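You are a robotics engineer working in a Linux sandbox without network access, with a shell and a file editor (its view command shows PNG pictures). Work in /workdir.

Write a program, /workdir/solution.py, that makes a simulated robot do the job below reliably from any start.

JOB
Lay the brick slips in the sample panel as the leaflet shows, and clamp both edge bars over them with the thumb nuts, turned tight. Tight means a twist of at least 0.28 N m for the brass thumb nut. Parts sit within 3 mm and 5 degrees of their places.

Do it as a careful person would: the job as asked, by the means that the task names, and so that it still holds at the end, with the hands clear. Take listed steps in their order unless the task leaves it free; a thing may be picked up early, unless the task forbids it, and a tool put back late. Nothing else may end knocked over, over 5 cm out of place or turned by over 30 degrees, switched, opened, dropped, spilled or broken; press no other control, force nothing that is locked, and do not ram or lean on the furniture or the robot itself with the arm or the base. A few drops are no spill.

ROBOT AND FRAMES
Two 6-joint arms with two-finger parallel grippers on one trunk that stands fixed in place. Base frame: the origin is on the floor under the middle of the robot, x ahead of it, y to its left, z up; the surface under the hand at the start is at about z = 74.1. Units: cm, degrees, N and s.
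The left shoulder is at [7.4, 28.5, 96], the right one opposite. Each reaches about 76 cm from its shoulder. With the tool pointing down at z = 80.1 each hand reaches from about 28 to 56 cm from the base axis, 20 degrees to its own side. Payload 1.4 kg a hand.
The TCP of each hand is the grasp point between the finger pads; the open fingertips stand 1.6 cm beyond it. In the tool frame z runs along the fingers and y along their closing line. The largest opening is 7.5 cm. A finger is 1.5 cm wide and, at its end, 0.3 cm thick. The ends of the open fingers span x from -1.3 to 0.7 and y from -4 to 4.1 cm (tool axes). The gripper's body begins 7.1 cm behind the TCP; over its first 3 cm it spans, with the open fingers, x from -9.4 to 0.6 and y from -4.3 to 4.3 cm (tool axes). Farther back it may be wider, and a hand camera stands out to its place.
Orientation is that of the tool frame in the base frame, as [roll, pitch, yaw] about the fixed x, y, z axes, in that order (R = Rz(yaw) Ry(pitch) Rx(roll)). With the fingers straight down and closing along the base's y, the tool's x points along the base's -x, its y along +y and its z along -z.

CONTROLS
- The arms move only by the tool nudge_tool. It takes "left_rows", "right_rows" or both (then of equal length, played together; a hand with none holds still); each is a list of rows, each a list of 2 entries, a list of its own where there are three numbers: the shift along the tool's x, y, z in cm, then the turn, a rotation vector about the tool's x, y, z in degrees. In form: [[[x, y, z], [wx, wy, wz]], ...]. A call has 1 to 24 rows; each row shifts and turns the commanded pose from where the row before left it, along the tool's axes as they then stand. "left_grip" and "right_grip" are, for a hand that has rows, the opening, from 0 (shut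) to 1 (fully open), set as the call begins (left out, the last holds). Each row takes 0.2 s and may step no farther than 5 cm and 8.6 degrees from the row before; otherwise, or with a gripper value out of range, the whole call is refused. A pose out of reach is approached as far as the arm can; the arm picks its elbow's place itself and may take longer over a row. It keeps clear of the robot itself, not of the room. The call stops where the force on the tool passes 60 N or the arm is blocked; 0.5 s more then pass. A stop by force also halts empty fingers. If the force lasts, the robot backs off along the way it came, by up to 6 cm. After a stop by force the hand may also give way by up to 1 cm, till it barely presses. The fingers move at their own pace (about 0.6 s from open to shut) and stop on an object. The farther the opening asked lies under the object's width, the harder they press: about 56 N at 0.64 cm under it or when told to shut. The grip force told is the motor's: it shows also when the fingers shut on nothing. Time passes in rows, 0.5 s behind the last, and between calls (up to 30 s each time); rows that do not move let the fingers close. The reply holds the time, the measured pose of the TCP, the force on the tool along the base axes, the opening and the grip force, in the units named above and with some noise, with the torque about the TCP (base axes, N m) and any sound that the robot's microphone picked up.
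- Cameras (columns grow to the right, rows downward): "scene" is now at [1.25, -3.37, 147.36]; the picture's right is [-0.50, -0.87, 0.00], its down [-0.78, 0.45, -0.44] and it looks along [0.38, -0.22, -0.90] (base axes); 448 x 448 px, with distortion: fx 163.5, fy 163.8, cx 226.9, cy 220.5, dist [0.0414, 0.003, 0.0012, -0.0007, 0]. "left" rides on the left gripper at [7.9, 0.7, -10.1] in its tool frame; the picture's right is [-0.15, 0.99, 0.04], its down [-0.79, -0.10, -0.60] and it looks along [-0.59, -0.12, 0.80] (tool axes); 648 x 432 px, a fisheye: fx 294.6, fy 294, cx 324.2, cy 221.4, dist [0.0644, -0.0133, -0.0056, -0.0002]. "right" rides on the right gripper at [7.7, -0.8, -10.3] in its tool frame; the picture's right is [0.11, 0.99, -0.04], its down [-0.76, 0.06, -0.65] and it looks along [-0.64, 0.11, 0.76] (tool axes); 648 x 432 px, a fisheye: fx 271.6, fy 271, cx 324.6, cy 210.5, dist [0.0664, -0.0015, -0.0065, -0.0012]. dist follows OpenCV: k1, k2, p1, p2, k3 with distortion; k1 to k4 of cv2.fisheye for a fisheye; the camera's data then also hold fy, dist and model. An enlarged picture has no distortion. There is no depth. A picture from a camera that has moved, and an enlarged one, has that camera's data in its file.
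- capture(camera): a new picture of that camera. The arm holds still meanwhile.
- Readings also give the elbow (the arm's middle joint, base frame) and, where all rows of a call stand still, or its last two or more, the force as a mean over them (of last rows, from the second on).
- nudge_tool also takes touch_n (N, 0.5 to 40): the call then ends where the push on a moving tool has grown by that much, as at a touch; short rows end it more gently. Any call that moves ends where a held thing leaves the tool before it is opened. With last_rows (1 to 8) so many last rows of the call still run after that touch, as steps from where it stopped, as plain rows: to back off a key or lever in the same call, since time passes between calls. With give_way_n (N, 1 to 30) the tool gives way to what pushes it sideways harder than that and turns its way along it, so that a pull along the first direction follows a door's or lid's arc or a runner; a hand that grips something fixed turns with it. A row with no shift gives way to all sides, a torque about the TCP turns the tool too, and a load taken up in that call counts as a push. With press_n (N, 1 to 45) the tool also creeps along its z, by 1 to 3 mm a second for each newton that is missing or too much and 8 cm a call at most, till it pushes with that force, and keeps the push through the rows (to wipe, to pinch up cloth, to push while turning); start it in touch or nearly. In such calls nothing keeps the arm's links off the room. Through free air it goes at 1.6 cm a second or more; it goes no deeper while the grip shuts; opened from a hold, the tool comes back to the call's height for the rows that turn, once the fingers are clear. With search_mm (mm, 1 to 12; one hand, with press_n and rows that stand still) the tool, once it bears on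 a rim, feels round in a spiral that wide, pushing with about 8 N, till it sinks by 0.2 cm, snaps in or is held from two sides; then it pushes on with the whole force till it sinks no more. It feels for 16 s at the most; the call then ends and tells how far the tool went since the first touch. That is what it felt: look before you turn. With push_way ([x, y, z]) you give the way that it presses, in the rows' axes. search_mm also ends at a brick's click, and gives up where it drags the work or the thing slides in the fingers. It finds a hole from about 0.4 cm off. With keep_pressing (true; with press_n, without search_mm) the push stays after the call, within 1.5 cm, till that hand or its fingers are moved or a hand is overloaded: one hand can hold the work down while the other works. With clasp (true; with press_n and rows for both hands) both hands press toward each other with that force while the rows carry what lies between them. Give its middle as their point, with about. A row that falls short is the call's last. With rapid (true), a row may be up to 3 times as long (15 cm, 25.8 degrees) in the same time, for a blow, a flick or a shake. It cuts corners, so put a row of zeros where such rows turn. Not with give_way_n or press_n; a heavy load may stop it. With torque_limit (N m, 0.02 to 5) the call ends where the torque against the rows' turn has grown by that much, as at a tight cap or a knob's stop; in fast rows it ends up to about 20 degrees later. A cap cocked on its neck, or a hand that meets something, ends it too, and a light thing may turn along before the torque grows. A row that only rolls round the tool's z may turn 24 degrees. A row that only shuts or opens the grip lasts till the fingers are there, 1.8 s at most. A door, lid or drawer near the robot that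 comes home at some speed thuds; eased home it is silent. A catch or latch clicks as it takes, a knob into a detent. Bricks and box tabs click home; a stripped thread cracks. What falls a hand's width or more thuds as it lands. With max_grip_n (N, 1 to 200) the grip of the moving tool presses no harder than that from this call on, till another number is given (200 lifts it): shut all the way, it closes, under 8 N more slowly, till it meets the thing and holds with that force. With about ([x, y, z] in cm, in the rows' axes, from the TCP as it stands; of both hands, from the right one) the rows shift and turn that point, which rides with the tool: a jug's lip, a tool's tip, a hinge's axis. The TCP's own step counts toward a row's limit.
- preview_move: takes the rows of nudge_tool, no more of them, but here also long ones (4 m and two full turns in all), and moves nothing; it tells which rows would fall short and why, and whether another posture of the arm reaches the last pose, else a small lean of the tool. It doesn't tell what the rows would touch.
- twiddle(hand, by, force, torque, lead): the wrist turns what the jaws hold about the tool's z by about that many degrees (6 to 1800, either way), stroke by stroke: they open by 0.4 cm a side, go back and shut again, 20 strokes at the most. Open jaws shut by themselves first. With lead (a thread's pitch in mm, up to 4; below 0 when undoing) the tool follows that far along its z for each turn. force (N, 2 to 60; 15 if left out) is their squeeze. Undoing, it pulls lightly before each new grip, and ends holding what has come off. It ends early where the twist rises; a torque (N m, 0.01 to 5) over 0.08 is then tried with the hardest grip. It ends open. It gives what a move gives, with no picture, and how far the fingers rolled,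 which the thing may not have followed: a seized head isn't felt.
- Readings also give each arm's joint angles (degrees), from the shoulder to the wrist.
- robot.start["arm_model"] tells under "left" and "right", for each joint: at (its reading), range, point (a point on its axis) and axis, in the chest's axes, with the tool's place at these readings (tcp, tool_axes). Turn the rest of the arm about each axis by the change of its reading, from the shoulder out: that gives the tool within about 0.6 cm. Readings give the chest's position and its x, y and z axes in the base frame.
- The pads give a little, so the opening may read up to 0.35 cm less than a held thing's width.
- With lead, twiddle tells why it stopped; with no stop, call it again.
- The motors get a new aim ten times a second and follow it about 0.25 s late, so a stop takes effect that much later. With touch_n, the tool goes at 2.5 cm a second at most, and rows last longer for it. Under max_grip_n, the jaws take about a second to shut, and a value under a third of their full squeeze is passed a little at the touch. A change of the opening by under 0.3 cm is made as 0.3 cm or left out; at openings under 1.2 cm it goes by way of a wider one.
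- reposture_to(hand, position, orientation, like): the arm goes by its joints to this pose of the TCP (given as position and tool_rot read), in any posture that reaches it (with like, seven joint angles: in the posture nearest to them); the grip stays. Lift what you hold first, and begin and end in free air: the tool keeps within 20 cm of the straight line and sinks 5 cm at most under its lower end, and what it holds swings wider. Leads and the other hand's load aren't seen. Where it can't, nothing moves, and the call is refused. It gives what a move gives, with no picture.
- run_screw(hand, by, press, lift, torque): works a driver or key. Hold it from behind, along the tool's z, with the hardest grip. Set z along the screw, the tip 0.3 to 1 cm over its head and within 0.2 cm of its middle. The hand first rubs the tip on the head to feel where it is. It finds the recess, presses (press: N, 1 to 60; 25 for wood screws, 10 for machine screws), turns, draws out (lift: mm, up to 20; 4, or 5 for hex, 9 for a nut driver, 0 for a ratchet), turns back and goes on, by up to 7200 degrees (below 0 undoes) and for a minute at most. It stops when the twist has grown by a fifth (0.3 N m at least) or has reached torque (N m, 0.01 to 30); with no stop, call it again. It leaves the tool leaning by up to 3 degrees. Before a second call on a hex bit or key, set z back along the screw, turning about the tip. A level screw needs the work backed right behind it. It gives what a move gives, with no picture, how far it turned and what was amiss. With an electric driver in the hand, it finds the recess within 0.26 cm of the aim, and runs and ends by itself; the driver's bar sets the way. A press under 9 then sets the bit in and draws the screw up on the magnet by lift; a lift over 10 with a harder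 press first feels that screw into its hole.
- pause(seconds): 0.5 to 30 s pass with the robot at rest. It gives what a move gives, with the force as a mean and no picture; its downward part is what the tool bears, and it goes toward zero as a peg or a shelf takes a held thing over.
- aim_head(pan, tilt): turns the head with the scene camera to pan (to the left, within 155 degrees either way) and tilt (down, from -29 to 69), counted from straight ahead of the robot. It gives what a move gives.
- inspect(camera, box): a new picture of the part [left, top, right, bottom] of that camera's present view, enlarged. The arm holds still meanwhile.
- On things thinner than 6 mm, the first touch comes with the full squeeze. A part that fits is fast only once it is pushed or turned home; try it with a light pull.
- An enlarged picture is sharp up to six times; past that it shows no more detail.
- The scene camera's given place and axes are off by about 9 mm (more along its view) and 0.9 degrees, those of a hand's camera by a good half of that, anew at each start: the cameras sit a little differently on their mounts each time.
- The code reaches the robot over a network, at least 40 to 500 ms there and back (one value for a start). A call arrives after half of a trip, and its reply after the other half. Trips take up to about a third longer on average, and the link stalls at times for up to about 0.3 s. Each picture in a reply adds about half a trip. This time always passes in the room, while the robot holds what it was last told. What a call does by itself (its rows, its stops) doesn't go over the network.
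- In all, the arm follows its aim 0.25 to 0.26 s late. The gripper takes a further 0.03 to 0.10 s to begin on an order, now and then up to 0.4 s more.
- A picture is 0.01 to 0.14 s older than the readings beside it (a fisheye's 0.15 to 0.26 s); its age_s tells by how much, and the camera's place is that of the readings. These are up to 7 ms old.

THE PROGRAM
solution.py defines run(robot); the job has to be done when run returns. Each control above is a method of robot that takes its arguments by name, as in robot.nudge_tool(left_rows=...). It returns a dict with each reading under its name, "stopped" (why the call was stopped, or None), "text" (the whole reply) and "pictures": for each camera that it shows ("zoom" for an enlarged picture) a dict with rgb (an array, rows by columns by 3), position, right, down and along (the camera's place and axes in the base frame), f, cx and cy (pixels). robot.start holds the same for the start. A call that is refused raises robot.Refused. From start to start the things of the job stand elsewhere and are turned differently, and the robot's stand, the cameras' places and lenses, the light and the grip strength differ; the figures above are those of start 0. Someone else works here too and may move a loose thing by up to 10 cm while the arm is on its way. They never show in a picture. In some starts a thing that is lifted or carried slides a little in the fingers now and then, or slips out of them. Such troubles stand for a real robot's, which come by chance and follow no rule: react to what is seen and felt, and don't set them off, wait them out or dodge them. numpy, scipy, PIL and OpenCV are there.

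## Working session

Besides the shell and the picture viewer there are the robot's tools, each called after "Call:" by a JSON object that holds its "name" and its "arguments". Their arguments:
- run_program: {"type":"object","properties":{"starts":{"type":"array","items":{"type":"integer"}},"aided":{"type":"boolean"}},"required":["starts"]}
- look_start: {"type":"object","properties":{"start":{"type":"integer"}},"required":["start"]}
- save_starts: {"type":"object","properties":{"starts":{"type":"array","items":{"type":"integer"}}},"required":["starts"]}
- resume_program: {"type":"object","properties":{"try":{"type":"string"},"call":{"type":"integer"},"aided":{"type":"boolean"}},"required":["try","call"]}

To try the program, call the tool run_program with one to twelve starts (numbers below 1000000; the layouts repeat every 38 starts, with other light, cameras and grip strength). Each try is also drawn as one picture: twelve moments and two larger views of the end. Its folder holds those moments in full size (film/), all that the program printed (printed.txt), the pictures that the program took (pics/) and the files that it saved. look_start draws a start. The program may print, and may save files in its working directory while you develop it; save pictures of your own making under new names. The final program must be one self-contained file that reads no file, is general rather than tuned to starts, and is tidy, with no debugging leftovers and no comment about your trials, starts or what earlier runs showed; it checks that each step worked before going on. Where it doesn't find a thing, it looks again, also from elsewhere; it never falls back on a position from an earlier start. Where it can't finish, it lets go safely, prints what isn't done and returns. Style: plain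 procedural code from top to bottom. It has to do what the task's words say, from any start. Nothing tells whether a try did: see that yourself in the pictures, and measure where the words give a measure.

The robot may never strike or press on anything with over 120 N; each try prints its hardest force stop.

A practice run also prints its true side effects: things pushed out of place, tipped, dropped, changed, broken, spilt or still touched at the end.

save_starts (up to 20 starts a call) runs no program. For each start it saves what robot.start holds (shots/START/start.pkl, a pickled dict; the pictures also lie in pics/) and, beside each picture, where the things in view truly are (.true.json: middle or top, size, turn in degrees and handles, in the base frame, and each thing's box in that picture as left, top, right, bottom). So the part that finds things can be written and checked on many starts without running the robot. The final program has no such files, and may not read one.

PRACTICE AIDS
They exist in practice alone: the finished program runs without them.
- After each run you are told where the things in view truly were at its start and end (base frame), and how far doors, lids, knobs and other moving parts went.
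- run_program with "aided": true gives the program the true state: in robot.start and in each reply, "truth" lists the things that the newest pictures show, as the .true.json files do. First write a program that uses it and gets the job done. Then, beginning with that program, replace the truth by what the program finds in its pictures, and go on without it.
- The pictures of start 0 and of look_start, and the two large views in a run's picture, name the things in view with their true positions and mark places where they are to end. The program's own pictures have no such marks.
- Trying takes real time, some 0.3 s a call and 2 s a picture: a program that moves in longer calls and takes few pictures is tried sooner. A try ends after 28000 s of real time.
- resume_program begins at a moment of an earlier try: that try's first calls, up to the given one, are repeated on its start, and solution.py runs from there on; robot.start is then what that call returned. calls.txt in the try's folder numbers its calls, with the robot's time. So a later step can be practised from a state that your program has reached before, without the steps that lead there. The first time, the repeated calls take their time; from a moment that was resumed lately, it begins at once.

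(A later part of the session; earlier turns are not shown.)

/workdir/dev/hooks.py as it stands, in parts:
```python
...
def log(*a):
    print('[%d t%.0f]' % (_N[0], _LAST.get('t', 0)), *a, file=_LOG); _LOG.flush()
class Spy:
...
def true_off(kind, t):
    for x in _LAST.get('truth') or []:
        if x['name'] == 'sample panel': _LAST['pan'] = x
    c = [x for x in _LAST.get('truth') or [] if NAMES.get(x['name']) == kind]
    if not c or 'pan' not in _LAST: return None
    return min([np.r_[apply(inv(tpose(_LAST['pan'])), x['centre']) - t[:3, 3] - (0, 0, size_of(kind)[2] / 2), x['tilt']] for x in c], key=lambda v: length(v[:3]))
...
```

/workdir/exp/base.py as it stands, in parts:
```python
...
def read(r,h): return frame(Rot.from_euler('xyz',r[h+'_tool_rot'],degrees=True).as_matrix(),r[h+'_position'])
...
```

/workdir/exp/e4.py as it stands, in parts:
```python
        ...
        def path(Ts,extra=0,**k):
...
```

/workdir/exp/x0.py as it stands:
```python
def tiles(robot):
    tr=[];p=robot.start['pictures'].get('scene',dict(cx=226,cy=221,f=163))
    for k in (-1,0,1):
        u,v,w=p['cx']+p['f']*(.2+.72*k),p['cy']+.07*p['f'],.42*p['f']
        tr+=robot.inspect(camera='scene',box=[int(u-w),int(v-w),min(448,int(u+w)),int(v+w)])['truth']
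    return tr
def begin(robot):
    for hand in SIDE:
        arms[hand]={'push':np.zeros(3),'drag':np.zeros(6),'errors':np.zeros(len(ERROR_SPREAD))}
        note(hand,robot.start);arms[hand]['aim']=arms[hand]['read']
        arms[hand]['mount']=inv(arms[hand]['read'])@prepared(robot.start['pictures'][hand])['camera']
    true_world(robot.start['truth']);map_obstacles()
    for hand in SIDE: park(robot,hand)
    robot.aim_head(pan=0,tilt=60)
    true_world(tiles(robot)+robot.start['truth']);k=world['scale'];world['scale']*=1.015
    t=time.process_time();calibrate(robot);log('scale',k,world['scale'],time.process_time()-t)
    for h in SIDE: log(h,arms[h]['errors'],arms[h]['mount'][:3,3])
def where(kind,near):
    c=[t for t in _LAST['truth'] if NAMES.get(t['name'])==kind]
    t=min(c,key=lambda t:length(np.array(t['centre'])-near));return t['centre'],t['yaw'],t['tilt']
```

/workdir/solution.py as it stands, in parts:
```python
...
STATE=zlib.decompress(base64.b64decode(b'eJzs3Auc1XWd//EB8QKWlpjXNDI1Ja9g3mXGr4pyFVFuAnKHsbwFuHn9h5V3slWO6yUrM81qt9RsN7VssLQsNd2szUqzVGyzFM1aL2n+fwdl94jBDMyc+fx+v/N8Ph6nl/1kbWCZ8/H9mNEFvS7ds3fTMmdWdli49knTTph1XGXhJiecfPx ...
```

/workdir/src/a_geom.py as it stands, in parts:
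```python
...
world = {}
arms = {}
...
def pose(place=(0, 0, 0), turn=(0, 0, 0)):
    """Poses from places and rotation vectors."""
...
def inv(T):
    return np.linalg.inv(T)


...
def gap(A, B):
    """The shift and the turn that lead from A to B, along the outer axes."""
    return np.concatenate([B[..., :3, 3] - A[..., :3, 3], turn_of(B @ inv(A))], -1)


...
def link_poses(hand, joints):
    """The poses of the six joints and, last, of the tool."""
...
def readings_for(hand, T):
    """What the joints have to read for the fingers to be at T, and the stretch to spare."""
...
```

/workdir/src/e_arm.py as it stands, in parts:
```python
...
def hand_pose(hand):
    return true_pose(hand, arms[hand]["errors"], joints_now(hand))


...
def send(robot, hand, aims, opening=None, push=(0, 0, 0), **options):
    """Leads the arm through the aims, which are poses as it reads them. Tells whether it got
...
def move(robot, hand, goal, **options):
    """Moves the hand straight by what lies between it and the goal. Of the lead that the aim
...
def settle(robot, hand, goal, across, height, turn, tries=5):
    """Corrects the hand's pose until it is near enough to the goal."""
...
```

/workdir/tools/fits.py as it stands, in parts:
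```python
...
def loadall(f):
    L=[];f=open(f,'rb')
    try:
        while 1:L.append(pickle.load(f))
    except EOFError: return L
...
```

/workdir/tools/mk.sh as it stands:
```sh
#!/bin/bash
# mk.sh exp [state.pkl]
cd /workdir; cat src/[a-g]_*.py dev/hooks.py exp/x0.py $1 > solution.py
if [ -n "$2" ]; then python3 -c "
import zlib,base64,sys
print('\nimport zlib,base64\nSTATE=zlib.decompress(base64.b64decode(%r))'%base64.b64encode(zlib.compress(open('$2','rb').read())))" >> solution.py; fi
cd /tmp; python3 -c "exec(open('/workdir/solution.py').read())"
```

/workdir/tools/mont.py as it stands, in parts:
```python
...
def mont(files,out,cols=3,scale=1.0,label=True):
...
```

```bash
cd /workdir && grep -v "  move" runs/029_start0/out.txt | cut -c1-520
```

```text
[5 t644] PLAN thumb nut [ 53.1 -49.5] -1.4010717152663927 right 0.0 11 [20.46  0.  ]
[8 t654]    fit#0 fit_part 0.75 [-0.11  0.08 -0.16  0.    0.01 -0.  ]
[10 t656]    fit#1 fit_part 0.02 [ 0.34 -0.05  0.16  0.   -0.01  0.  ]
[10 t656] TROUBLE in pick_up the thumb nut is not where it was
[15 t664] PLAN thumb nut [ 56.9 -16.5] 5.863334757210328 right 17.999999999999947 None [ 53. -33.]
[18 t675]    fit#2 fit_part 0.60 [ 0.01 -0.31 -0.19  0.05 -0.   -0.  ]
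[20 t678]    fit#3 fit_part 0.59 [ 0.08 -0.04 -0.08  0.05  0.02 -0.  ]
[25 t684]   settle True 4 [ 0.02 -0.11  0.08 -0.04 -0.14 -0.13]
[28 t689]    fit#4 fit_part 0.74 [ 0.03 -0.07  0.06  0.03  0.13  0.  ]
[28 t689] PICKED right thumb nut 13 vs plan [ 0.06 -0.16  0.27 -0.4   0.22 -0.46] open 2.35 2.509568970281756
[30 t694]    fit#5 fit_part 0.62 [ 0.   -0.    0.    0.    0.09 -0.  ]
[30 t694]    fit#6 fit_part 0.63 [ 0.03 -0.01  0.    0.08  0.13 -0.  ]
[30 t694]    fit#7 fit_part 0.64 [ 0.04 -0.03 -0.02  0.23  0.1  -0.  ]
[39 t709] PLAN thumb nut [ 53.  -32.6] -2.642630138994373 right 0.0 11 [20.46  0.  ]
[42 t720]    fit#8 fit_part 0.73 [-0.03 -0.13 -0.2  -0.01 -0.01 -0.  ]
[44 t722]    fit#9 fit_part 0.71 [ 0.01  0.03 -0.12 -0.02 -0.    0.  ]
[48 t728]    fit#10 fit_part 0.54 [ 0.01  0.09  0.04 -0.03  0.15  0.  ]
[48 t728] PICKED right thumb nut 9 vs plan [0.01 0.2  0.07 0.39 0.25 0.11] open 2.39 2.509568970281756
[50 t732]    fit#11 fit_part 0.42 [-0.    0.    0.   -0.   -0.01 -0.  ]
[50 t732]    fit#12 fit_part 0.44 [-0.    0.01  0.02 -0.05 -0.01 -0.  ]
[50 t732]    fit#13 fit_part 0.00 [ 1.67 -0.02  0.51 -0.   -0.06 -0.  ]
[50 t732]    fit#14 fit_panel 0.66 [-0.    0.04  0.09 -0.1  -0.31 -0.03]
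[51 t734]   settle True 1 [ 0.12 -0.1  -0.02 -0.39 -0.02  0.19]
[53 t735]    fit#15 fit_part 0.52 [-0.    0.    0.   -0.   -0.42  0.  ]
[53 t735]    fit#16 fit_panel 0.67 [ 0.07  0.02  0.01 -0.17 -0.14 -0.03]
[55 t738]   settle True 2 [-0.01  0.04  0.01  0.09 -0.18 -0.36]
[56 t738]    fit#17 fit_part 0.45 [-0.    0.    0.   -0.   -0.43 -0.  ]
[56 t738]    fit#18 fit_part 0.71 [-0.04  0.01  0.03 -0.04  0.06 -0.  ]
[56 t738]    fit#19 fit_panel 0.68 [-0.   -0.01  0.03 -0.04  0.02 -0.  ]
[56 t738]   lined 5 [-0.    0.01 -0.01 -0.19 -0.11  0.36] true [0.13 0.14 0.4  1.  ]
[58 t740] [ 0.23  0.02  1.    0.07 -0.17  0.07] [0.21 0.26 1.4  0.  ] -72.0 {'stopped': None, 't': 739.6, "right joints allow a turn about the tool's z of": [170.0, -60.0]}
[58 t740] nut in hand [-0.22  0.03  1.83]
[60 t758] [ 0.15  0.02  0.29  0.59 -0.53  0.08] [-0.06  0.09  0.7   0.  ] -84.0 {'stopped': None, 't': 758.4, "right joints allow a turn about the tool's z of": [180.0, -60.0], 'the right tool went since the first touch': [0.01, -0.01, -0.09]}
[61 t797] STOP twiddle the arm has no room for the strokes
[62 t797] [ -0.91  -0.06  -0.68   0.22  -3.46 175.71] [-0.06  0.09  0.7   0.  ] 117.0 {'stopped': 'the arm has no room for the strokes', 't': 796.6, 'fingers rolled': 162.0, 'strokes': 6}
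```

```bash
cd /workdir && python3 - <<'EOF'
import sys,cv2,glob;sys.path.insert(0,'tools');from fits import *
B=loadall('runs/029_start0/fits.pkl');P=sorted(glob.glob('runs/029_start0/pics/*right.png'))
z=lambda im:cv2.resize(im[80:260,230:410],None,fx=2.2,fy=2.2,interpolation=cv2.INTER_CUBIC)
mont([z(cv2.imdecode(B[i],1)) for i in (3,4,9,10,18)]+[z(cv2.imread(p)) for p in P[-3:]],'/tmp/a.png',4,1)
EOF
```

```text
(no output)
```

View /tmp/a.png

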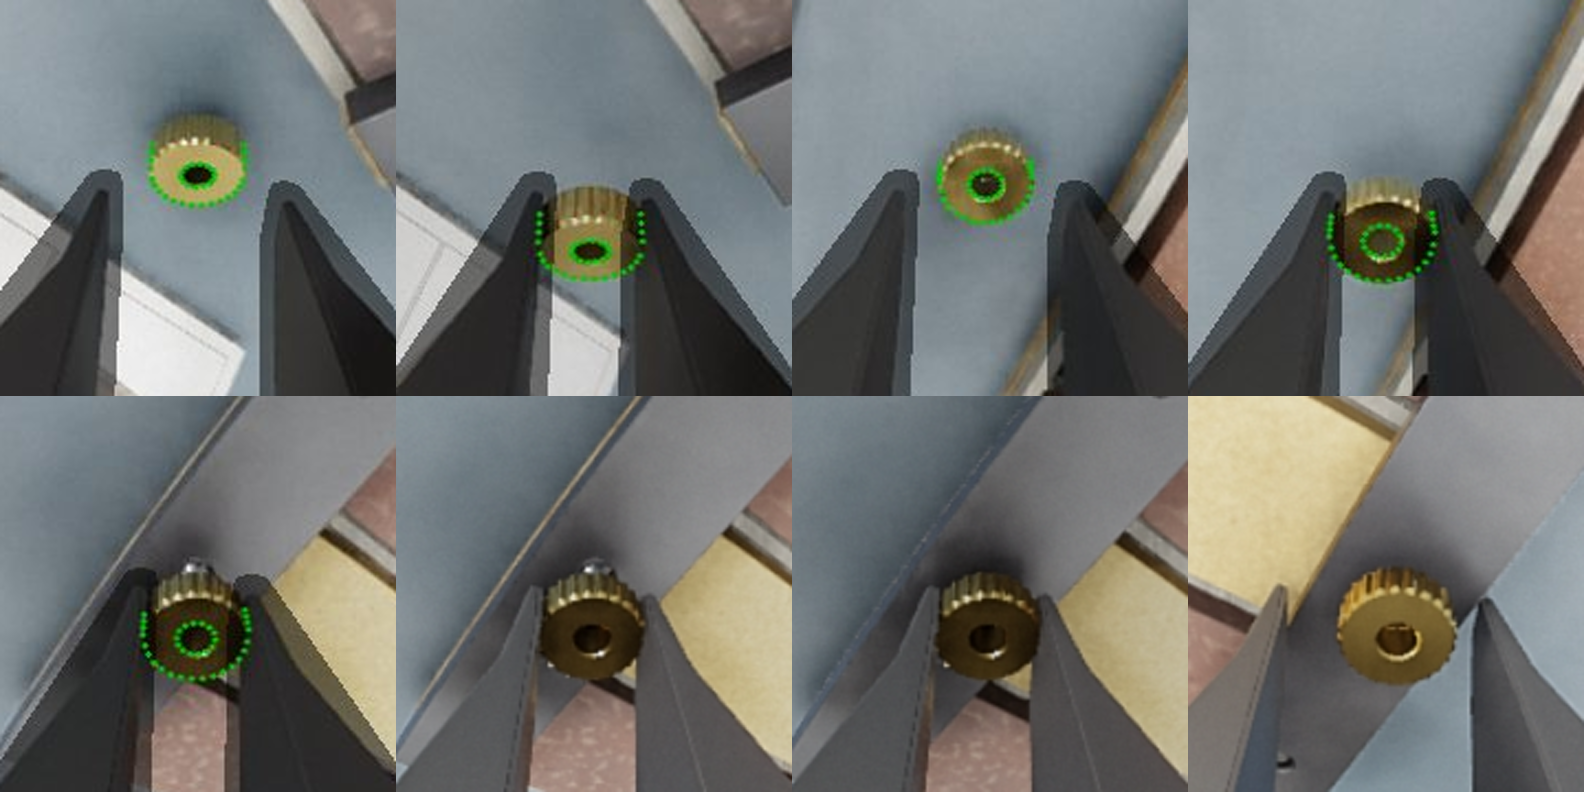

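View /workdir/runs/029_start0/film.png

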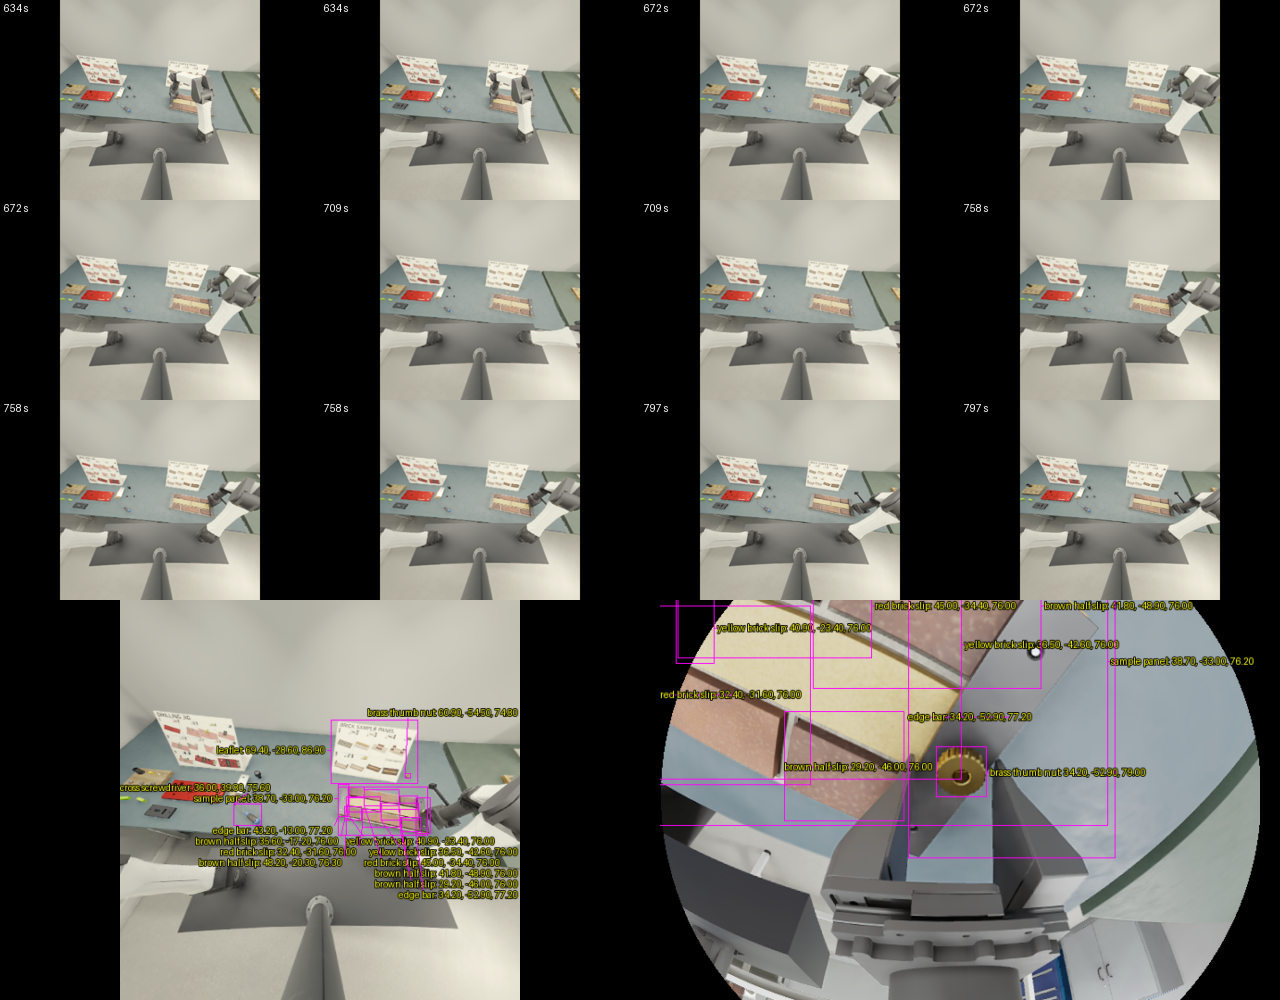

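```bash
cd /workdir && tail -8 runs/029_start0/calls.txt; cat > exp/x8.py <<'EOF'
def torques(hand):
    r=_LAST['rep'];q=arms[hand]['joints'];T=link_poses(hand,q+np.eye(7,6))[-1];J=gap(T[6],T[:6])
    return J[:,:3]@r[hand+'_force']/np.radians(100)+J[:,3:]@r[hand+'_wrist_torque'],J
def run(robot):
    robot=Spy(robot)
    w,a,hand,panel,target=pickle.loads(STATE);world.update(w);arms.update(a);arm=arms[hand];load=arm['load'];kind='thumb nut'
    load['pose']=pose((.2,-.15,-.3))@load['pose']
    def st(tag,pic=True):
        r=_LAST['rep'];tq,J=torques(hand)
        A=np.c_[J[:,:3]/np.radians(100),J[:,5]];W=1/np.array([.4,.9,.5,.06,.06,.02]);x=np.linalg.lstsq(A*W[:,None],tq*W,rcond=None)[0]
        if pic: robot.capture(camera=hand)
        log(tag,gap(panel@target,hand_pose(hand)@load['pose'])[:5],'J6 %.0f'%arm['joints'][5],*((true_off(kind,target),where(kind,hand_pose(hand)[:3,3])[1]) if pic else ()),'F',r[hand+'_force'],'Tz',r[hand+'_wrist_torque'][2],'est',x,arm['opening'],r[hand+'_gripper_force'])
    def at(h,turn): return panel@target@pose((0,0,h),(0,0,turn))@inv(load['pose'])
    settle(robot,hand,at(1.4,0),.08,.3,1);st('over')
    for h in (1.0,.6,.3): move(robot,hand,at(h,0),touch_n=25);st('down')
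    def orbit(h,a,b,opening,**k):
        way=np.array([at(h,t) for t in np.r_[[a]*4,np.linspace(a,b,int(2+abs(a-b)/7.5))[1:]]])
        return send(robot,hand,link_poses(hand,readings_for(hand,way)[0])[-1],opening,**k)
    h=.45;a=0
    for i in range(16):
        orbit(h,a,-110,0,max_grip_n=15);st('turned')
        a=30;h=max(h-.04,.15)
        orbit(h,-110,a,3.8);st('back',False)
        pickle.dump((world,arms,hand,panel,target),open('state%d.pkl'%_N[0],'wb'))
EOF
tools/mk.sh exp/x8.py runs/029_start0/state56.pkl
```

```text
449 738.1 s nudge_tool
450 738.2 s capture
451 739.6 s nudge_tool
452 739.8 s capture
453 758.4 s nudge_tool
454 758.7 s capture
455 796.6 s twiddle
456 796.9 s capture
```

Call:
{"name": "resume_program", "arguments": {"try": "029_start0", "call": 450, "aided": true}}

```text
start 0: the program ran to its end; ended at 947 s after 57 calls; force stops 0; side effects: the hand isn't clear of bp nut1; picture: runs/030_start0/film.png
truly, at the start (base frame, cm): sample panel middle [38.7, -32.9, 76.2], turned -103.0 degrees; yellow brick slip middle [39.0, 1.1, 74.8], turned -132.0 degrees; yellow brick slip middle [29.7, -61.9, 74.8], turned -6.0 degrees; red brick slip middle [41.2, 16.2, 74.8], turned 177.0 degrees; red brick slip middle [25.8, -73.3, 74.8], turned 147.0 degrees; brown half slip middle [52.3, -0.8, 74.8], turned 161.0 degrees; brown half slip middle [55.7, 10.6, 74.8], turned 46.0 degrees; brown half slip middle [54.4, -76.7, 74.8], turned -28.0 degrees; brown half slip middle [50.4, -65.8, 74.8], turned -140.0 degrees; edge bar middle [24.2, -14.0, 74.6], turned -14.0 degrees; edge bar middle [23.4, -35.7, 74.6], turned -15.0 degrees; brass thumb nut middle [53.1, -49.5, 74.8], turned 83.0 degrees; brass thumb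 nut middle [56.9, -16.5, 74.8], turned 111.0 degrees; fence nut middle [48.9, 30.4, 74.9], turned -96.0 degrees; cross screwdriver middle [36.0, 39.8, 75.6], turned 55.0 degrees
truly, at the end (base frame, cm): sample panel middle [38.7, -32.9, 76.2], turned -103.0 degrees; yellow brick slip middle [40.9, -23.3, 76.0], turned -103.0 degrees; yellow brick slip middle [36.5, -42.6, 76.0], turned -102.0 degrees; red brick slip middle [32.4, -31.5, 76.0], turned 78.0 degrees; red brick slip middle [44.9, -34.4, 76.0], turned -103.0 degrees; brown half slip middle [35.6, -17.1, 76.0], turned 77.0 degrees; brown half slip middle [41.7, -48.8, 76.0], turned 77.0 degrees; brown half slip middle [48.2, -20.2, 76.3], turned 78.0 degrees; brown half slip middle [29.1, -46.0, 76.0], turned -103.0 degrees; edge bar middle [34.3, -52.9, 77.2], turned -103.0 degrees; edge bar middle [43.2, -12.9, 77.2], turned -103.0 degrees; brass thumb nut middle [60.9, -54.5, 74.8], turned 83.0 degrees; brass thumb nut middle [34.2, -52.9, 78.4], turned 141.0 degrees; leaflet middle [69.4, -28.6, 86.9], turned -102.0 degrees; cross screwdriver middle [36.0, 39.8, 75.6], turned 55.0 degrees
```

```bash
cd /workdir && grep -v "  move" runs/030_start0/out.txt | cut -c1-220
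```

```text
[1 t740]   settle True 1 [-0.03 -0.   -0.27 -0.4   0.18  0.05]
[2 t740] over [ 0.04  0.02  1.66  0.4  -0.18] J6 -50 [-0.08  0.19  1.7   0.  ] -73.0 F [-1.9, 1.3, -0.3] Tz 0.07 est [-1.94  1.39 -0.32  0.08] 2.39 56.0
[4 t741] down [ 0.23 -0.03  1.34 -0.23 -0.48] J6 -50 [-0.13  0.38  1.4   0.  ] -73.0 F [0.0, -0.4, 1.1] Tz 0.03 est [-0.04 -0.21  1.03  0.04] 2.39 55.6
[6 t742] down [ 0.11 -0.34  0.72 -1.19 -0.15] J6 -50 [0.45 0.11 0.8  2.  ] -66.0 F [1.0, -0.5, 3.5] Tz -0.03 est [ 0.84 -0.32  3.5  -0.02] 2.37 56.0
[8 t744] down [ 0.06 -0.18  0.69 -0.71 -0.  ] J6 -50 [0.45 0.11 0.8  2.  ] -66.0 F [-2.4, 2.2, 3.5] Tz 0.01 est [-2.16  1.93  3.5  -0.01] 2.37 56.2
[10 t749] turned [ 0.05  0.03  0.67 -0.86 -0.26] J6 49 [0.04 0.11 0.7  0.  ] -171.0 F [4.5, -3.9, 1.9] Tz 0.07 est [ 5.34 -3.86  2.02  0.11] 2.37 17.7
[11 t755] back [0.06 0.06 0.2  0.61 0.24] J6 -79 F [6.2, -2.7, -1.4] Tz -0.03 est [ 6.08 -2.7  -1.32 -0.03] 3.77 0.0
[13 t761] turned [ 0.02 -0.09  0.16 -0.89 -0.67] J6 49 [0.04 0.11 0.7  0.  ] 48.0 F [4.7, -6.6, 0.1] Tz 0.08 est [ 4.08 -6.4   0.12  0.05] 2.42 15.3
[14 t767] back [0.01 0.1  0.06 0.69 0.3 ] J6 -79 F [3.7, -2.4, -1.4] Tz -0.05 est [ 3.66 -2.31 -1.43 -0.04] 3.82 0.2
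[16 t774] turned [ 0.03 -0.06  0.04 -1.22 -0.72] J6 49 [0.04 0.11 0.6  0.  ] -91.0 F [3.5, -4.2, -0.4] Tz 0.09 est [ 3.45 -3.9  -0.27  0.09] 2.46 16.1
[17 t780] back [0.02 0.1  0.07 0.68 0.3 ] J6 -79 F [3.5, -2.9, -3.3] Tz -0.09 est [ 3.7  -2.94 -3.4  -0.1 ] 3.84 0.0
[19 t786] turned [ 0.05 -0.02  0.06 -0.96 -0.77] J6 49 [0.04 0.11 0.6  0.  ] 131.0 F [2.3, -2.9, -0.2] Tz 0.08 est [ 2.36 -2.51 -0.01  0.09] 2.39 15.4
[20 t792] back [-0.03  0.11 -0.01  0.79  0.35] J6 -78 F [-0.2, -0.7, -0.4] Tz -0.1 est [-0.12 -0.61 -0.51 -0.1 ] 3.8 0.2
[22 t800] turned [ 0.03  0.03 -0.03 -1.21 -0.71] J6 49 [0.04 0.11 0.5  0.  ] -9.0 F [-1.3, -0.8, -0.6] Tz 0.1 est [-0.73 -0.7  -0.5   0.13] 2.44 15.4
[23 t805] back [0.01 0.12 0.07 0.54 0.18] J6 -78 F [4.7, -3.6, -0.5] Tz -0.04 est [ 4.62 -3.51 -0.5  -0.03] 3.84 0.1
[25 t812] turned [ 0.07 -0.11  0.   -1.08 -0.54] J6 49 [0.04 0.11 0.5  0.  ] -148.0 F [2.5, -4.4, 0.0] Tz 0.06 est [ 3.15 -4.42  0.06  0.09] 2.44 15.1
[26 t818] back [-0.02  0.06 -0.15  0.69  0.3 ] J6 -79 F [3.7, -2.7, -1.5] Tz 0.0 est [ 3.5  -2.38 -1.56  0.02] 3.84 0.0
[28 t824] turned [-0.01 -0.02 -0.15 -1.26 -0.39] J6 49 [0.04 0.11 0.4  0.  ] 73.0 F [0.4, -0.8, 0.4] Tz 0.06 est [ 1.3  -0.97  0.41  0.1 ] 2.39 16.0
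[29 t830] back [ 0.1   0.09 -0.1   0.59  0.1 ] J6 -78 F [5.7, -3.6, -1.5] Tz -0.05 est [ 5.38 -3.56 -1.32 -0.04] 3.8 0.1
[31 t837] turned [ 0.04 -0.18 -0.13 -1.13 -0.8 ] J6 49 [0.04 0.11 0.4  0.  ] -68.0 F [4.8, -4.5, -0.9] Tz 0.09 est [ 4.56 -4.22 -0.79  0.08] 2.44 14.8
[32 t843] back [ 0.05  0.07 -0.16  0.69  0.51] J6 -78 F [2.8, -1.3, -1.7] Tz -0.05 est [ 2.68 -1.44 -1.54 -0.05] 3.84 0.0
[34 t849] turned [ 0.03 -0.07 -0.05 -1.03 -0.28] J6 49 [0.04 0.11 0.3  0.  ] 155.0 F [4.1, -4.0, -0.4] Tz 0.11 est [ 3.63 -4.   -0.45  0.09] 2.42 14.8
[35 t856] back [ 0.1   0.11 -0.2   0.36  0.45] J6 -79 F [-0.1, 0.1, -1.9] Tz -0.07 est [-0.14  0.01 -1.82 -0.07] 3.82 0.2
[37 t862] turned [ 0.07 -0.07 -0.18 -1.04 -0.3 ] J6 49 [0.04 0.11 0.3  0.  ] 14.0 F [2.6, -4.8, -0.4] Tz 0.14 est [ 3.82 -4.43 -0.09  0.2 ] 2.39 13.5
[38 t868] back [-0.06  0.18  0.01  0.54  0.31] J6 -76 F [-2.0, 1.9, 0.2] Tz -0.07 est [-1.96  1.67  0.31 -0.08] 5.38 0.0
[40 t876] turned [ 0.03 -0.05 -0.1  -1.19 -0.3 ] J6 49 [0.04 0.11 0.2  0.  ] -125.0 F [2.1, -2.1, -0.5] Tz 0.12 est [ 2.56 -2.14 -0.47  0.14] 2.44 11.9
[41 t882] back [ 0.1   0.21 -0.22  0.5   0.63] J6 -78 F [-3.2, 1.2, -0.7] Tz -0.02 est [-3.08  0.97 -0.64 -0.03] 3.91 0.0
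[43 t889] turned [ 0.1  -0.11 -0.16 -1.4  -0.57] J6 49 [0.04 0.11 0.2  0.  ] 98.0 F [5.8, -5.8, 0.1] Tz 0.11 est [ 5.84 -5.19  0.39  0.12] 2.39 13.4
[44 t895] back [ 0.08  0.07 -0.17  0.28  0.61] J6 -78 F [3.5, -1.8, -0.7] Tz -0.04 est [ 3.5  -2.12 -0.51 -0.05] 3.86 0.1
[46 t902] turned [ 0.02 -0.07 -0.17 -1.19 -0.31] J6 49 [0.04 0.11 0.2  0.  ] -42.0 F [4.7, -4.9, 0.5] Tz 0.11 est [ 5.14 -4.77  0.61  0.13] 2.39 13.6
[47 t907] back [-0.04 -0.16 -0.2   0.3   0.75] J6 -78 F [2.8, -2.7, -1.7] Tz -0.04 est [ 2.6  -2.98 -1.4  -0.04] 3.8 0.0
[49 t914] turned [ 0.04  0.19 -0.17 -0.5   0.2 ] J6 49 [0.04 0.11 0.1  0.  ] 180.0 F [3.3, -3.9, 0.0] Tz 0.09 est [ 3.34 -3.64  0.13  0.09] 2.44 14.7
[50 t920] back [ 0.17  0.03 -0.2   0.2   0.33] J6 -78 F [3.0, -2.1, -0.7] Tz -0.02 est [ 2.88 -2.24 -0.54 -0.02] 3.96 0.1
[51 t928] STOP nudge_tool stopped in row 24 (right hand): the held thing left the tool; the commanded pose is now the measured one
[52 t928] turned [-0.03 -1.96 -0.18 -3.9  -4.04] J6 47 [0.01 0.21 0.1  0.  ] 141.0 F [-0.3, 0.4, 0.8] Tz -0.03 est [-0.08 -0.01  0.66 -0.03] 0.0 43.5
[53 t934] back [-0.17  0.27 -0.12  1.03  0.88] J6 -79 F [3.0, -1.9, -0.3] Tz -0.09 est [ 2.72 -2.   -0.06 -0.08] 3.8 0.0
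[54 t939] STOP nudge_tool stopped in row 15 (right hand): the held thing left the tool; the commanded pose is now the measured one
[55 t939] turned [ 1.78 -0.7  -0.11 -0.82 -4.11] J6 -14 [0.04 0.11 0.1  0.  ] 141.0 F [-3.5, 2.1, -0.2] Tz -0.04 est [-3.56  1.85 -0.15 -0.05] 0.81 0.1
[57 t947] back [-0.52  0.25 -0.11  1.11  1.88] J6 -79 F [0.5, -1.9, -1.0] Tz -0.06 est [ 0.5  -1.99 -0.94 -0.06] 3.82 0.1
```

```bash
cd /workdir && python3 - <<'EOF'
s=open('exp/x8.py').read()
s=s.replace("    load['pose']=pose((.2,-.15,-.3))@load['pose']\n","    load['pose']=pose((-.2,0,0))@load['pose']\n")
i=s.index("    settle(robot,hand,at(1.4");j=s.index("    def orbit");k=s.index("    h=.45")
s=s[:i]+s[j:k]+'''    h=.1
    settle(robot,hand,at(h,30),.1,.3,1)
    send(robot,hand,[arm['aim']]*7,0,max_grip_n=200);st('shut')
    for t in range(30,-10,-2):
        send(robot,hand,link_poses(hand,readings_for(hand,at(h,t)[None])[0])[-1]);st('t%d'%t)
        if _LAST['rep'][hand+'_wrist_torque'][2]>1.0: break
'''
open('exp/x9.py','w').write(s)
EOF
tools/mk.sh exp/x9.py runs/030_start0/state50.pkl
```

```text
(no output)
```

Call:
{"name": "resume_program", "arguments": {"try": "030_start0", "call": 500, "aided": true}}

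```text
start 0: the program ran to its end; ended at 952 s after 45 calls; force stops 0; side effects: bp nut1 is still touched; picture: runs/031_start0/film.png
truly, at the start (base frame, cm): sample panel middle [38.7, -32.9, 76.2], turned -103.0 degrees; yellow brick slip middle [39.0, 1.1, 74.8], turned -132.0 degrees; yellow brick slip middle [29.7, -61.9, 74.8], turned -6.0 degrees; red brick slip middle [41.2, 16.2, 74.8], turned 177.0 degrees; red brick slip middle [25.8, -73.3, 74.8], turned 147.0 degrees; brown half slip middle [52.3, -0.8, 74.8], turned 161.0 degrees; brown half slip middle [55.7, 10.6, 74.8], turned 46.0 degrees; brown half slip middle [54.4, -76.7, 74.8], turned -28.0 degrees; brown half slip middle [50.4, -65.8, 74.8], turned -140.0 degrees; edge bar middle [24.2, -14.0, 74.6], turned -14.0 degrees; edge bar middle [23.4, -35.7, 74.6], turned -15.0 degrees; brass thumb nut middle [53.1, -49.5, 74.8], turned 83.0 degrees; brass thumb nut middle [56.9, -16.5, 74.8], turned 111.0 degrees; fence nut middle [48.9, 30.4, 74.9], turned -96.0 degrees; cross screwdriver middle [36.0, 39.8, 75.6], turned 55.0 degrees
truly, at the end (base frame, cm): sample panel middle [38.7, -32.9, 76.2], turned -103.0 degrees; yellow brick slip middle [40.9, -23.3, 76.0], turned -103.0 degrees; yellow brick slip middle [36.5, -42.6, 76.0], turned -102.0 degrees; red brick slip middle [32.4, -31.5, 76.0], turned 78.0 degrees; red brick slip middle [44.9, -34.4, 76.0], turned -103.0 degrees; brown half slip middle [35.6, -17.1, 76.0], turned 77.0 degrees; brown half slip middle [41.7, -48.8, 76.0], turned 77.0 degrees; brown half slip middle [48.2, -20.2, 76.3], turned 78.0 degrees; brown half slip middle [29.1, -46.0, 76.0], turned -103.0 degrees; edge bar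 middle [34.3, -52.8, 77.2], turned -103.0 degrees; edge bar middle [43.2, -12.9, 77.2], turned -103.0 degrees; brass thumb nut middle [60.9, -54.5, 74.8], turned 83.0 degrees; brass thumb nut middle [34.2, -52.9, 78.4], turned 144.0 degrees; leaflet middle [69.4, -28.6, 86.9], turned -102.0 degrees; cross screwdriver middle [36.0, 39.8, 75.6], turned 55.0 degrees
```

```bash
cd /workdir && grep -v "  move" runs/031_start0/out.txt | cut -c1-220
```

```text
[3 t924]   settle True 3 [ 0.03  0.01  0.19 -0.16 -0.08  0.02]
[5 t926] shut [ 0.03 -0.06 -0.07  0.21  0.12] J6 -79 [0.04 0.11 0.1  0.  ] -180.0 F [0.1, -0.2, 0.5] Tz 0.01 est [ 0.26 -0.52  0.58 -0.01] 2.35 55.5
[7 t928] t30 [ 0.05 -0.01 -0.11  0.36  0.08] J6 -79 [0.04 0.11 0.1  0.  ] 180.0 F [-6.3, 1.8, 1.6] Tz 0.05 est [-4.83  1.82  0.62 -0.  ] 2.35 55.9
[9 t929] t28 [ 0.02 -0.01 -0.09  0.27  0.16] J6 -77 [0.04 0.11 0.1  0.  ] 178.0 F [-2.7, 1.0, 0.9] Tz 0.03 est [-2.73  1.78  0.47  0.06] 2.35 55.9
[11 t930] t26 [ 0.03  0.03 -0.13  0.47  0.32] J6 -75 [0.04 0.11 0.1  0.  ] 176.0 F [-6.9, 4.1, 1.1] Tz 0.06 est [-5.4   2.93  0.79 -0.04] 2.35 55.8
[13 t931] t24 [ 0.02 -0.   -0.12  0.33  0.49] J6 -73 [0.04 0.11 0.1  0.  ] 175.0 F [-4.6, 1.6, 0.1] Tz 0.1 est [-3.69  1.06 -0.18  0.04] 2.35 55.7
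[15 t933] t22 [ 0.05  0.05 -0.1   0.27  0.29] J6 -72 [0.04 0.11 0.1  0.  ] 173.0 F [-2.6, 0.7, -0.1] Tz 0.03 est [-3.94  1.64  0.24  0.12] 2.35 55.9
[17 t934] t20 [ 0.06  0.04 -0.11  0.17  0.47] J6 -69 [0.04 0.11 0.1  0.  ] 171.0 F [-3.0, 0.9, 0.2] Tz 0.11 est [-2.37  0.55 -0.01  0.07] 2.35 55.3
[19 t935] t18 [ 0.06  0.06 -0.11  0.12  0.27] J6 -68 [0.04 0.11 0.1  0.  ] 169.0 F [-2.5, 1.0, 0.0] Tz 0.03 est [-3.96  2.03  0.37  0.12] 2.35 55.3
[21 t936] t16 [ 0.06  0.09 -0.1   0.16  0.41] J6 -65 [0.04 0.11 0.1  0.  ] 167.0 F [-3.4, 1.2, -0.4] Tz 0.05 est [-3.48  1.29 -0.4   0.06] 2.35 56.0
[23 t938] t14 [ 0.06  0.1  -0.1   0.01  0.4 ] J6 -64 [0.04 0.11 0.1  0.  ] 165.0 F [-2.5, 1.2, 0.2] Tz 0.03 est [-4.04  2.6   0.41  0.14] 2.35 56.0
[25 t939] t12 [-0.    0.07 -0.12  0.33  0.68] J6 -62 [0.04 0.11 0.1  0.  ] 163.0 F [-4.2, 2.5, 0.3] Tz 0.09 est [-4.36  2.35  0.48  0.09] 2.35 55.9
[27 t940] t10 [ 0.03  0.06 -0.1   0.11  0.64] J6 -60 [0.04 0.11 0.1  0.  ] 161.0 F [-3.4, 1.2, -0.1] Tz 0.06 est [-3.87  1.75 -0.1   0.1 ] 2.35 56.3
[29 t942] t8 [ 0.06  0.1  -0.1   0.01  0.63] J6 -58 [0.04 0.11 0.1  0.  ] 159.0 F [-2.9, 1.5, 1.1] Tz 0.04 est [-3.3   2.19  0.98  0.09] 2.35 56.1
[31 t943] t6 [ 0.09  0.13 -0.11 -0.09  0.55] J6 -56 [0.04 0.11 0.1  0.  ] 158.0 F [-3.2, 0.6, 1.1] Tz 0.07 est [-4.19  2.12  0.92  0.18] 2.35 56.2
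[33 t944] t4 [-0.02  0.07 -0.13 -0.08  0.51] J6 -55 [0.04 0.11 0.1  0.  ] 156.0 F [-3.0, 1.4, 1.3] Tz 0.07 est [-4.45  2.51  1.63  0.16] 2.35 56.1
[35 t945] t2 [-0.01  0.08 -0.13 -0.03  0.37] J6 -53 [0.04 0.11 0.1  0.  ] 154.0 F [-4.9, 1.9, 1.7] Tz 0.09 est [-4.94  1.75  1.79  0.08] 2.35 55.8
[37 t946] t0 [ 0.01  0.08 -0.12 -0.14  0.39] J6 -51 [0.04 0.11 0.1  0.  ] 152.0 F [-3.1, 0.9, 0.3] Tz 0.11 est [-3.34  1.32  0.24  0.14] 2.35 55.5
[39 t948] t-2 [-0.02  0.07 -0.12 -0.06  0.48] J6 -49 [0.04 0.11 0.1  0.  ] 150.0 F [-4.0, 2.5, 0.1] Tz 0.11 est [-4.04  1.87  0.41  0.07] 2.35 55.9
[41 t949] t-4 [-0.03  0.06 -0.12 -0.01  0.67] J6 -47 [0.04 0.11 0.1  0.  ] 148.0 F [-4.9, 3.2, 1.2] Tz 0.12 est [-4.27  2.04  1.36  0.04] 2.35 55.8
[43 t950] t-6 [-0.03  0.06 -0.11 -0.14  0.61] J6 -46 [0.04 0.11 0.1  0.  ] 147.0 F [-2.8, 1.4, 0.7] Tz 0.1 est [-3.62  2.5   0.69  0.18] 2.35 55.8
[45 t952] t-8 [-0.03  0.03 -0.11 -0.14  0.68] J6 -44 [0.04 0.11 0.1  0.  ] 144.0 F [0.4, 0.5, 0.9] Tz 0.11 est [0.28 0.49 0.97 0.11] 2.35 55.4
```

```bash
cd /workdir && sed -i 's/range(30,-10,-2)/[20,10,0,-6]+list(range(-8,-60,-2))/' exp/x9.py && tools/mk.sh exp/x9.py runs/030_start0/state50.pkl
```

```text
(no output)
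```

Call:
{"name": "resume_program", "arguments": {"try": "030_start0", "call": 500, "aided": true}}

```text
start 0: the program ran to its end; ended at 965 s after 65 calls; force stops 0; side effects: bp nut1 is still touched; picture: runs/032_start0/film.png
truly, at the start (base frame, cm): sample panel middle [38.7, -32.9, 76.2], turned -103.0 degrees; yellow brick slip middle [39.0, 1.1, 74.8], turned -132.0 degrees; yellow brick slip middle [29.7, -61.9, 74.8], turned -6.0 degrees; red brick slip middle [41.2, 16.2, 74.8], turned 177.0 degrees; red brick slip middle [25.8, -73.3, 74.8], turned 147.0 degrees; brown half slip middle [52.3, -0.8, 74.8], turned 161.0 degrees; brown half slip middle [55.7, 10.6, 74.8], turned 46.0 degrees; brown half slip middle [54.4, -76.7, 74.8], turned -28.0 degrees; brown half slip middle [50.4, -65.8, 74.8], turned -140.0 degrees; edge bar middle [24.2, -14.0, 74.6], turned -14.0 degrees; edge bar middle [23.4, -35.7, 74.6], turned -15.0 degrees; brass thumb nut middle [53.1, -49.5, 74.8], turned 83.0 degrees; brass thumb nut middle [56.9, -16.5, 74.8], turned 111.0 degrees; fence nut middle [48.9, 30.4, 74.9], turned -96.0 degrees; cross screwdriver middle [36.0, 39.8, 75.6], turned 55.0 degrees
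truly, at the end (base frame, cm): sample panel middle [38.7, -32.9, 76.2], turned -103.0 degrees; yellow brick slip middle [40.9, -23.3, 76.0], turned -103.0 degrees; yellow brick slip middle [36.5, -42.6, 76.0], turned -102.0 degrees; red brick slip middle [32.4, -31.5, 76.0], turned 78.0 degrees; red brick slip middle [44.9, -34.4, 76.0], turned -103.0 degrees; brown half slip middle [35.6, -17.1, 76.0], turned 77.0 degrees; brown half slip middle [41.7, -48.8, 76.0], turned 77.0 degrees; brown half slip middle [48.2, -20.2, 76.3], turned 78.0 degrees; brown half slip middle [29.1, -46.0, 76.0], turned -103.0 degrees; edge bar middle [34.3, -52.8, 77.2], turned -103.0 degrees; edge bar middle [43.2, -12.9, 77.2], turned -103.0 degrees; brass thumb nut middle [60.9, -54.5, 74.8], turned 83.0 degrees; brass thumb nut middle [34.2, -52.9, 78.4], turned 121.0 degrees; leaflet middle [69.4, -28.6, 86.9], turned -102.0 degrees; cross screwdriver middle [36.0, 39.8, 75.6], turned 55.0 degrees
```

```bash
cd /workdir && grep -v "  move" runs/032_start0/out.txt | cut -c1-220
```

```text
[3 t924]   settle True 3 [ 0.04  0.01  0.19 -0.15 -0.08 -0.06]
[5 t926] shut [ 0.02 -0.05 -0.07  0.21  0.12] J6 -79 [0.04 0.11 0.1  0.  ] -180.0 F [0.7, 0.3, 0.6] Tz -0.03 est [ 1.09 -0.24  0.66 -0.07] 2.35 55.9
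[7 t928] t20 [ 0.05  0.07 -0.12  0.14  0.33] J6 -69 [0.04 0.11 0.1  0.  ] 170.0 F [-4.4, 1.0, 0.9] Tz 0.07 est [-3.65  0.79  0.54  0.04] 2.35 56.4
[9 t929] t10 [ 0.03  0.06 -0.11  0.07  0.5 ] J6 -60 [0.04 0.11 0.1  0.  ] 161.0 F [-0.4, 0.4, -0.1] Tz 0.03 est [-0.52  0.96 -0.32  0.06] 2.35 55.9
[11 t931] t0 [ 0.03  0.07 -0.13 -0.03  0.42] J6 -50 [0.04 0.11 0.1  0.  ] 151.0 F [-4.7, 2.3, 0.2] Tz 0.09 est [-5.21  2.74  0.29  0.12] 2.35 56.4
[13 t932] t-6 [ 0.07  0.1  -0.13 -0.06  0.42] J6 -45 [0.04 0.11 0.1  0.  ] 145.0 F [-2.5, 1.3, 1.0] Tz 0.11 est [-3.2   3.09  0.63  0.22] 2.35 56.2
[15 t933] t-8 [ 0.06  0.05 -0.12 -0.03  0.61] J6 -44 [0.04 0.11 0.1  0.  ] 144.0 F [-1.1, -0.2, 0.3] Tz 0.13 est [-1.1   0.53 -0.01  0.17] 2.35 56.3
[17 t934] t-10 [ 0.03  0.06 -0.12  0.05  0.7 ] J6 -42 [0.04 0.11 0.1  0.  ] 142.0 F [-3.6, 1.8, 1.3] Tz 0.18 est [-4.3   3.3   1.07  0.28] 2.35 56.2
[19 t936] t-12 [ 0.04  0.08 -0.13  0.03  0.68] J6 -41 [0.04 0.11 0.1  0.  ] 141.0 F [-3.8, 1.1, 0.8] Tz 0.26 est [-3.53  0.68  0.82  0.23] 2.35 56.6
[21 t937] t-14 [ 0.01  0.04 -0.12 -0.09  0.74] J6 -39 [0.04 0.11 0.1  0.  ] 139.0 F [-3.5, -0.2, -0.3] Tz 0.25 est [-3.88  1.09 -0.59  0.33] 2.35 56.1
[23 t938] t-16 [-0.02  0.04 -0.13 -0.1   0.82] J6 -37 [0.04 0.11 0.1  0.  ] 138.0 F [-4.0, 2.2, 0.5] Tz 0.29 est [-4.27  2.96  0.36  0.34] 2.35 55.7
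[25 t939] t-18 [-0.01  0.07 -0.13 -0.21  0.89] J6 -36 [0.04 0.11 0.1  0.  ] 136.0 F [-5.3, 2.3, 1.1] Tz 0.32 est [-5.34  2.44  1.07  0.33] 2.35 55.7
[27 t941] t-20 [-0.03  0.04 -0.12 -0.21  0.78] J6 -34 [0.04 0.11 0.1  0.  ] 135.0 F [-3.8, 2.4, 0.0] Tz 0.35 est [-4.19  3.1  -0.04  0.39] 2.35 55.7
[29 t942] t-22 [-0.    0.03 -0.13 -0.28  0.57] J6 -32 [0.04 0.11 0.1  0.  ] 133.0 F [-2.9, 0.6, 1.1] Tz 0.41 est [-2.75  1.81  0.64  0.48] 2.35 56.2
[31 t943] t-24 [ 0.01  0.01 -0.15 -0.27  0.57] J6 -31 [0.04 0.11 0.1  0.  ] 132.0 F [-4.2, 1.5, 3.2] Tz 0.49 est [-4.03  1.77  3.04  0.51] 2.35 55.5
[33 t944] t-26 [-0.01  0.02 -0.13 -0.31  0.56] J6 -29 [0.04 0.11 0.1  0.  ] 131.0 F [-1.3, -0.2, 0.4] Tz 0.46 est [-1.6   0.56  0.32  0.5 ] 2.35 56.1
[35 t946] t-28 [-0.02  0.02 -0.14 -0.31  0.67] J6 -28 [0.04 0.11 0.1  0.  ] 129.0 F [-4.3, 2.6, 1.7] Tz 0.57 est [-4.49  3.07  1.65  0.6 ] 2.35 55.9
[37 t947] t-30 [-0.01  0.02 -0.14 -0.3   0.48] J6 -26 [0.04 0.11 0.1  0.  ] 128.0 F [-2.9, 1.5, 1.6] Tz 0.49 est [-3.33  1.84  1.71  0.51] 2.35 55.6
[39 t948] t-32 [-0.01  0.03 -0.12 -0.32  0.59] J6 -24 [0.04 0.11 0.1  0.  ] 127.0 F [-2.4, 2.0, 0.4] Tz 0.57 est [-2.87  2.38  0.51  0.59] 2.35 55.9
[41 t949] t-34 [-0.02  0.03 -0.13 -0.32  0.5 ] J6 -23 [0.04 0.11 0.1  0.  ] 126.0 F [-1.7, 0.6, 1.2] Tz 0.59 est [-2.08  1.09  1.25  0.62] 2.35 55.8
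[43 t950] t-36 [-0.01  0.02 -0.14 -0.33  0.51] J6 -21 [0.04 0.11 0.1  0.  ] 124.0 F [-1.2, 1.0, 1.0] Tz 0.69 est [-1.    0.83  0.95  0.68] 2.35 55.8
[45 t952] t-38 [-0.04  0.02 -0.13 -0.24  0.43] J6 -20 [0.04 0.11 0.1  0.  ] 123.0 F [-1.3, 0.5, 1.2] Tz 0.66 est [-1.94  0.85  1.39  0.67] 2.35 56.2
[47 t953] t-40 [-0.07  0.05 -0.11 -0.05  0.55] J6 -18 [0.04 0.11 0.1  0.  ] 122.0 F [-2.7, 2.4, 0.1] Tz 0.65 est [-3.14  2.03  0.33  0.62] 2.37 55.6
[49 t954] t-42 [-0.06  0.02 -0.13 -0.13  0.58] J6 -16 [0.04 0.11 0.1  0.  ] 122.0 F [0.4, -1.6, 2.9] Tz 0.63 est [ 0.41 -0.25  2.71  0.71] 2.37 55.8
[51 t955] t-44 [-0.    0.03 -0.14 -0.12  0.3 ] J6 -14 [0.04 0.11 0.1  0.  ] 122.0 F [3.2, -1.1, 2.2] Tz 0.68 est [ 3.02 -0.73  2.22  0.7 ] 2.37 56.3
[53 t957] t-46 [-0.    0.03 -0.15 -0.2   0.35] J6 -12 [0.04 0.11 0.1  0.  ] 121.0 F [-2.8, 1.6, 1.5] Tz 0.6 est [-2.75  2.75  1.38  0.66] 2.37 56.2
[55 t958] t-48 [ 0.03  0.01 -0.15 -0.31  0.19] J6 -9 [0.04 0.11 0.1  0.  ] 121.0 F [-2.2, 0.0, 1.8] Tz 0.49 est [-2.    1.31  1.64  0.56] 2.39 55.9
[57 t959] t-50 [ 0.06 -0.03 -0.16 -0.33 -0.07] J6 -7 [0.04 0.11 0.1  0.  ] 121.0 F [-0.1, -1.2, 3.1] Tz 0.44 est [ 0.26 -0.51  2.96  0.48] 2.39 55.9
[59 t960] t-52 [ 0.07 -0.04 -0.16 -0.35 -0.12] J6 -5 [0.04 0.11 0.1  0.  ] 121.0 F [-1.2, -0.3, 1.8] Tz 0.4 est [-1.37  0.16  1.84  0.42] 2.37 56.0
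[61 t962] t-54 [ 0.06 -0.04 -0.15 -0.37 -0.17] J6 -4 [0.04 0.11 0.1  0.  ] 121.0 F [-2.9, 0.1, 2.0] Tz 0.36 est [-2.84  1.08  1.98  0.41] 2.37 56.0
[63 t963] t-56 [ 0.11 -0.07 -0.13 -0.4  -0.31] J6 -1 [0.04 0.11 0.1  0.  ] 121.0 F [-3.0, 1.6, 0.9] Tz 0.31 est [-2.85  2.54  0.88  0.36] 2.37 56.1
[65 t964] t-58 [ 0.13 -0.07 -0.14 -0.3  -0.27] J6 1 [0.04 0.11 0.1  0.  ] 121.0 F [-5.6, 4.7, 1.2] Tz 0.24 est [-5.7   4.25  1.2   0.22] 2.35 55.6
```

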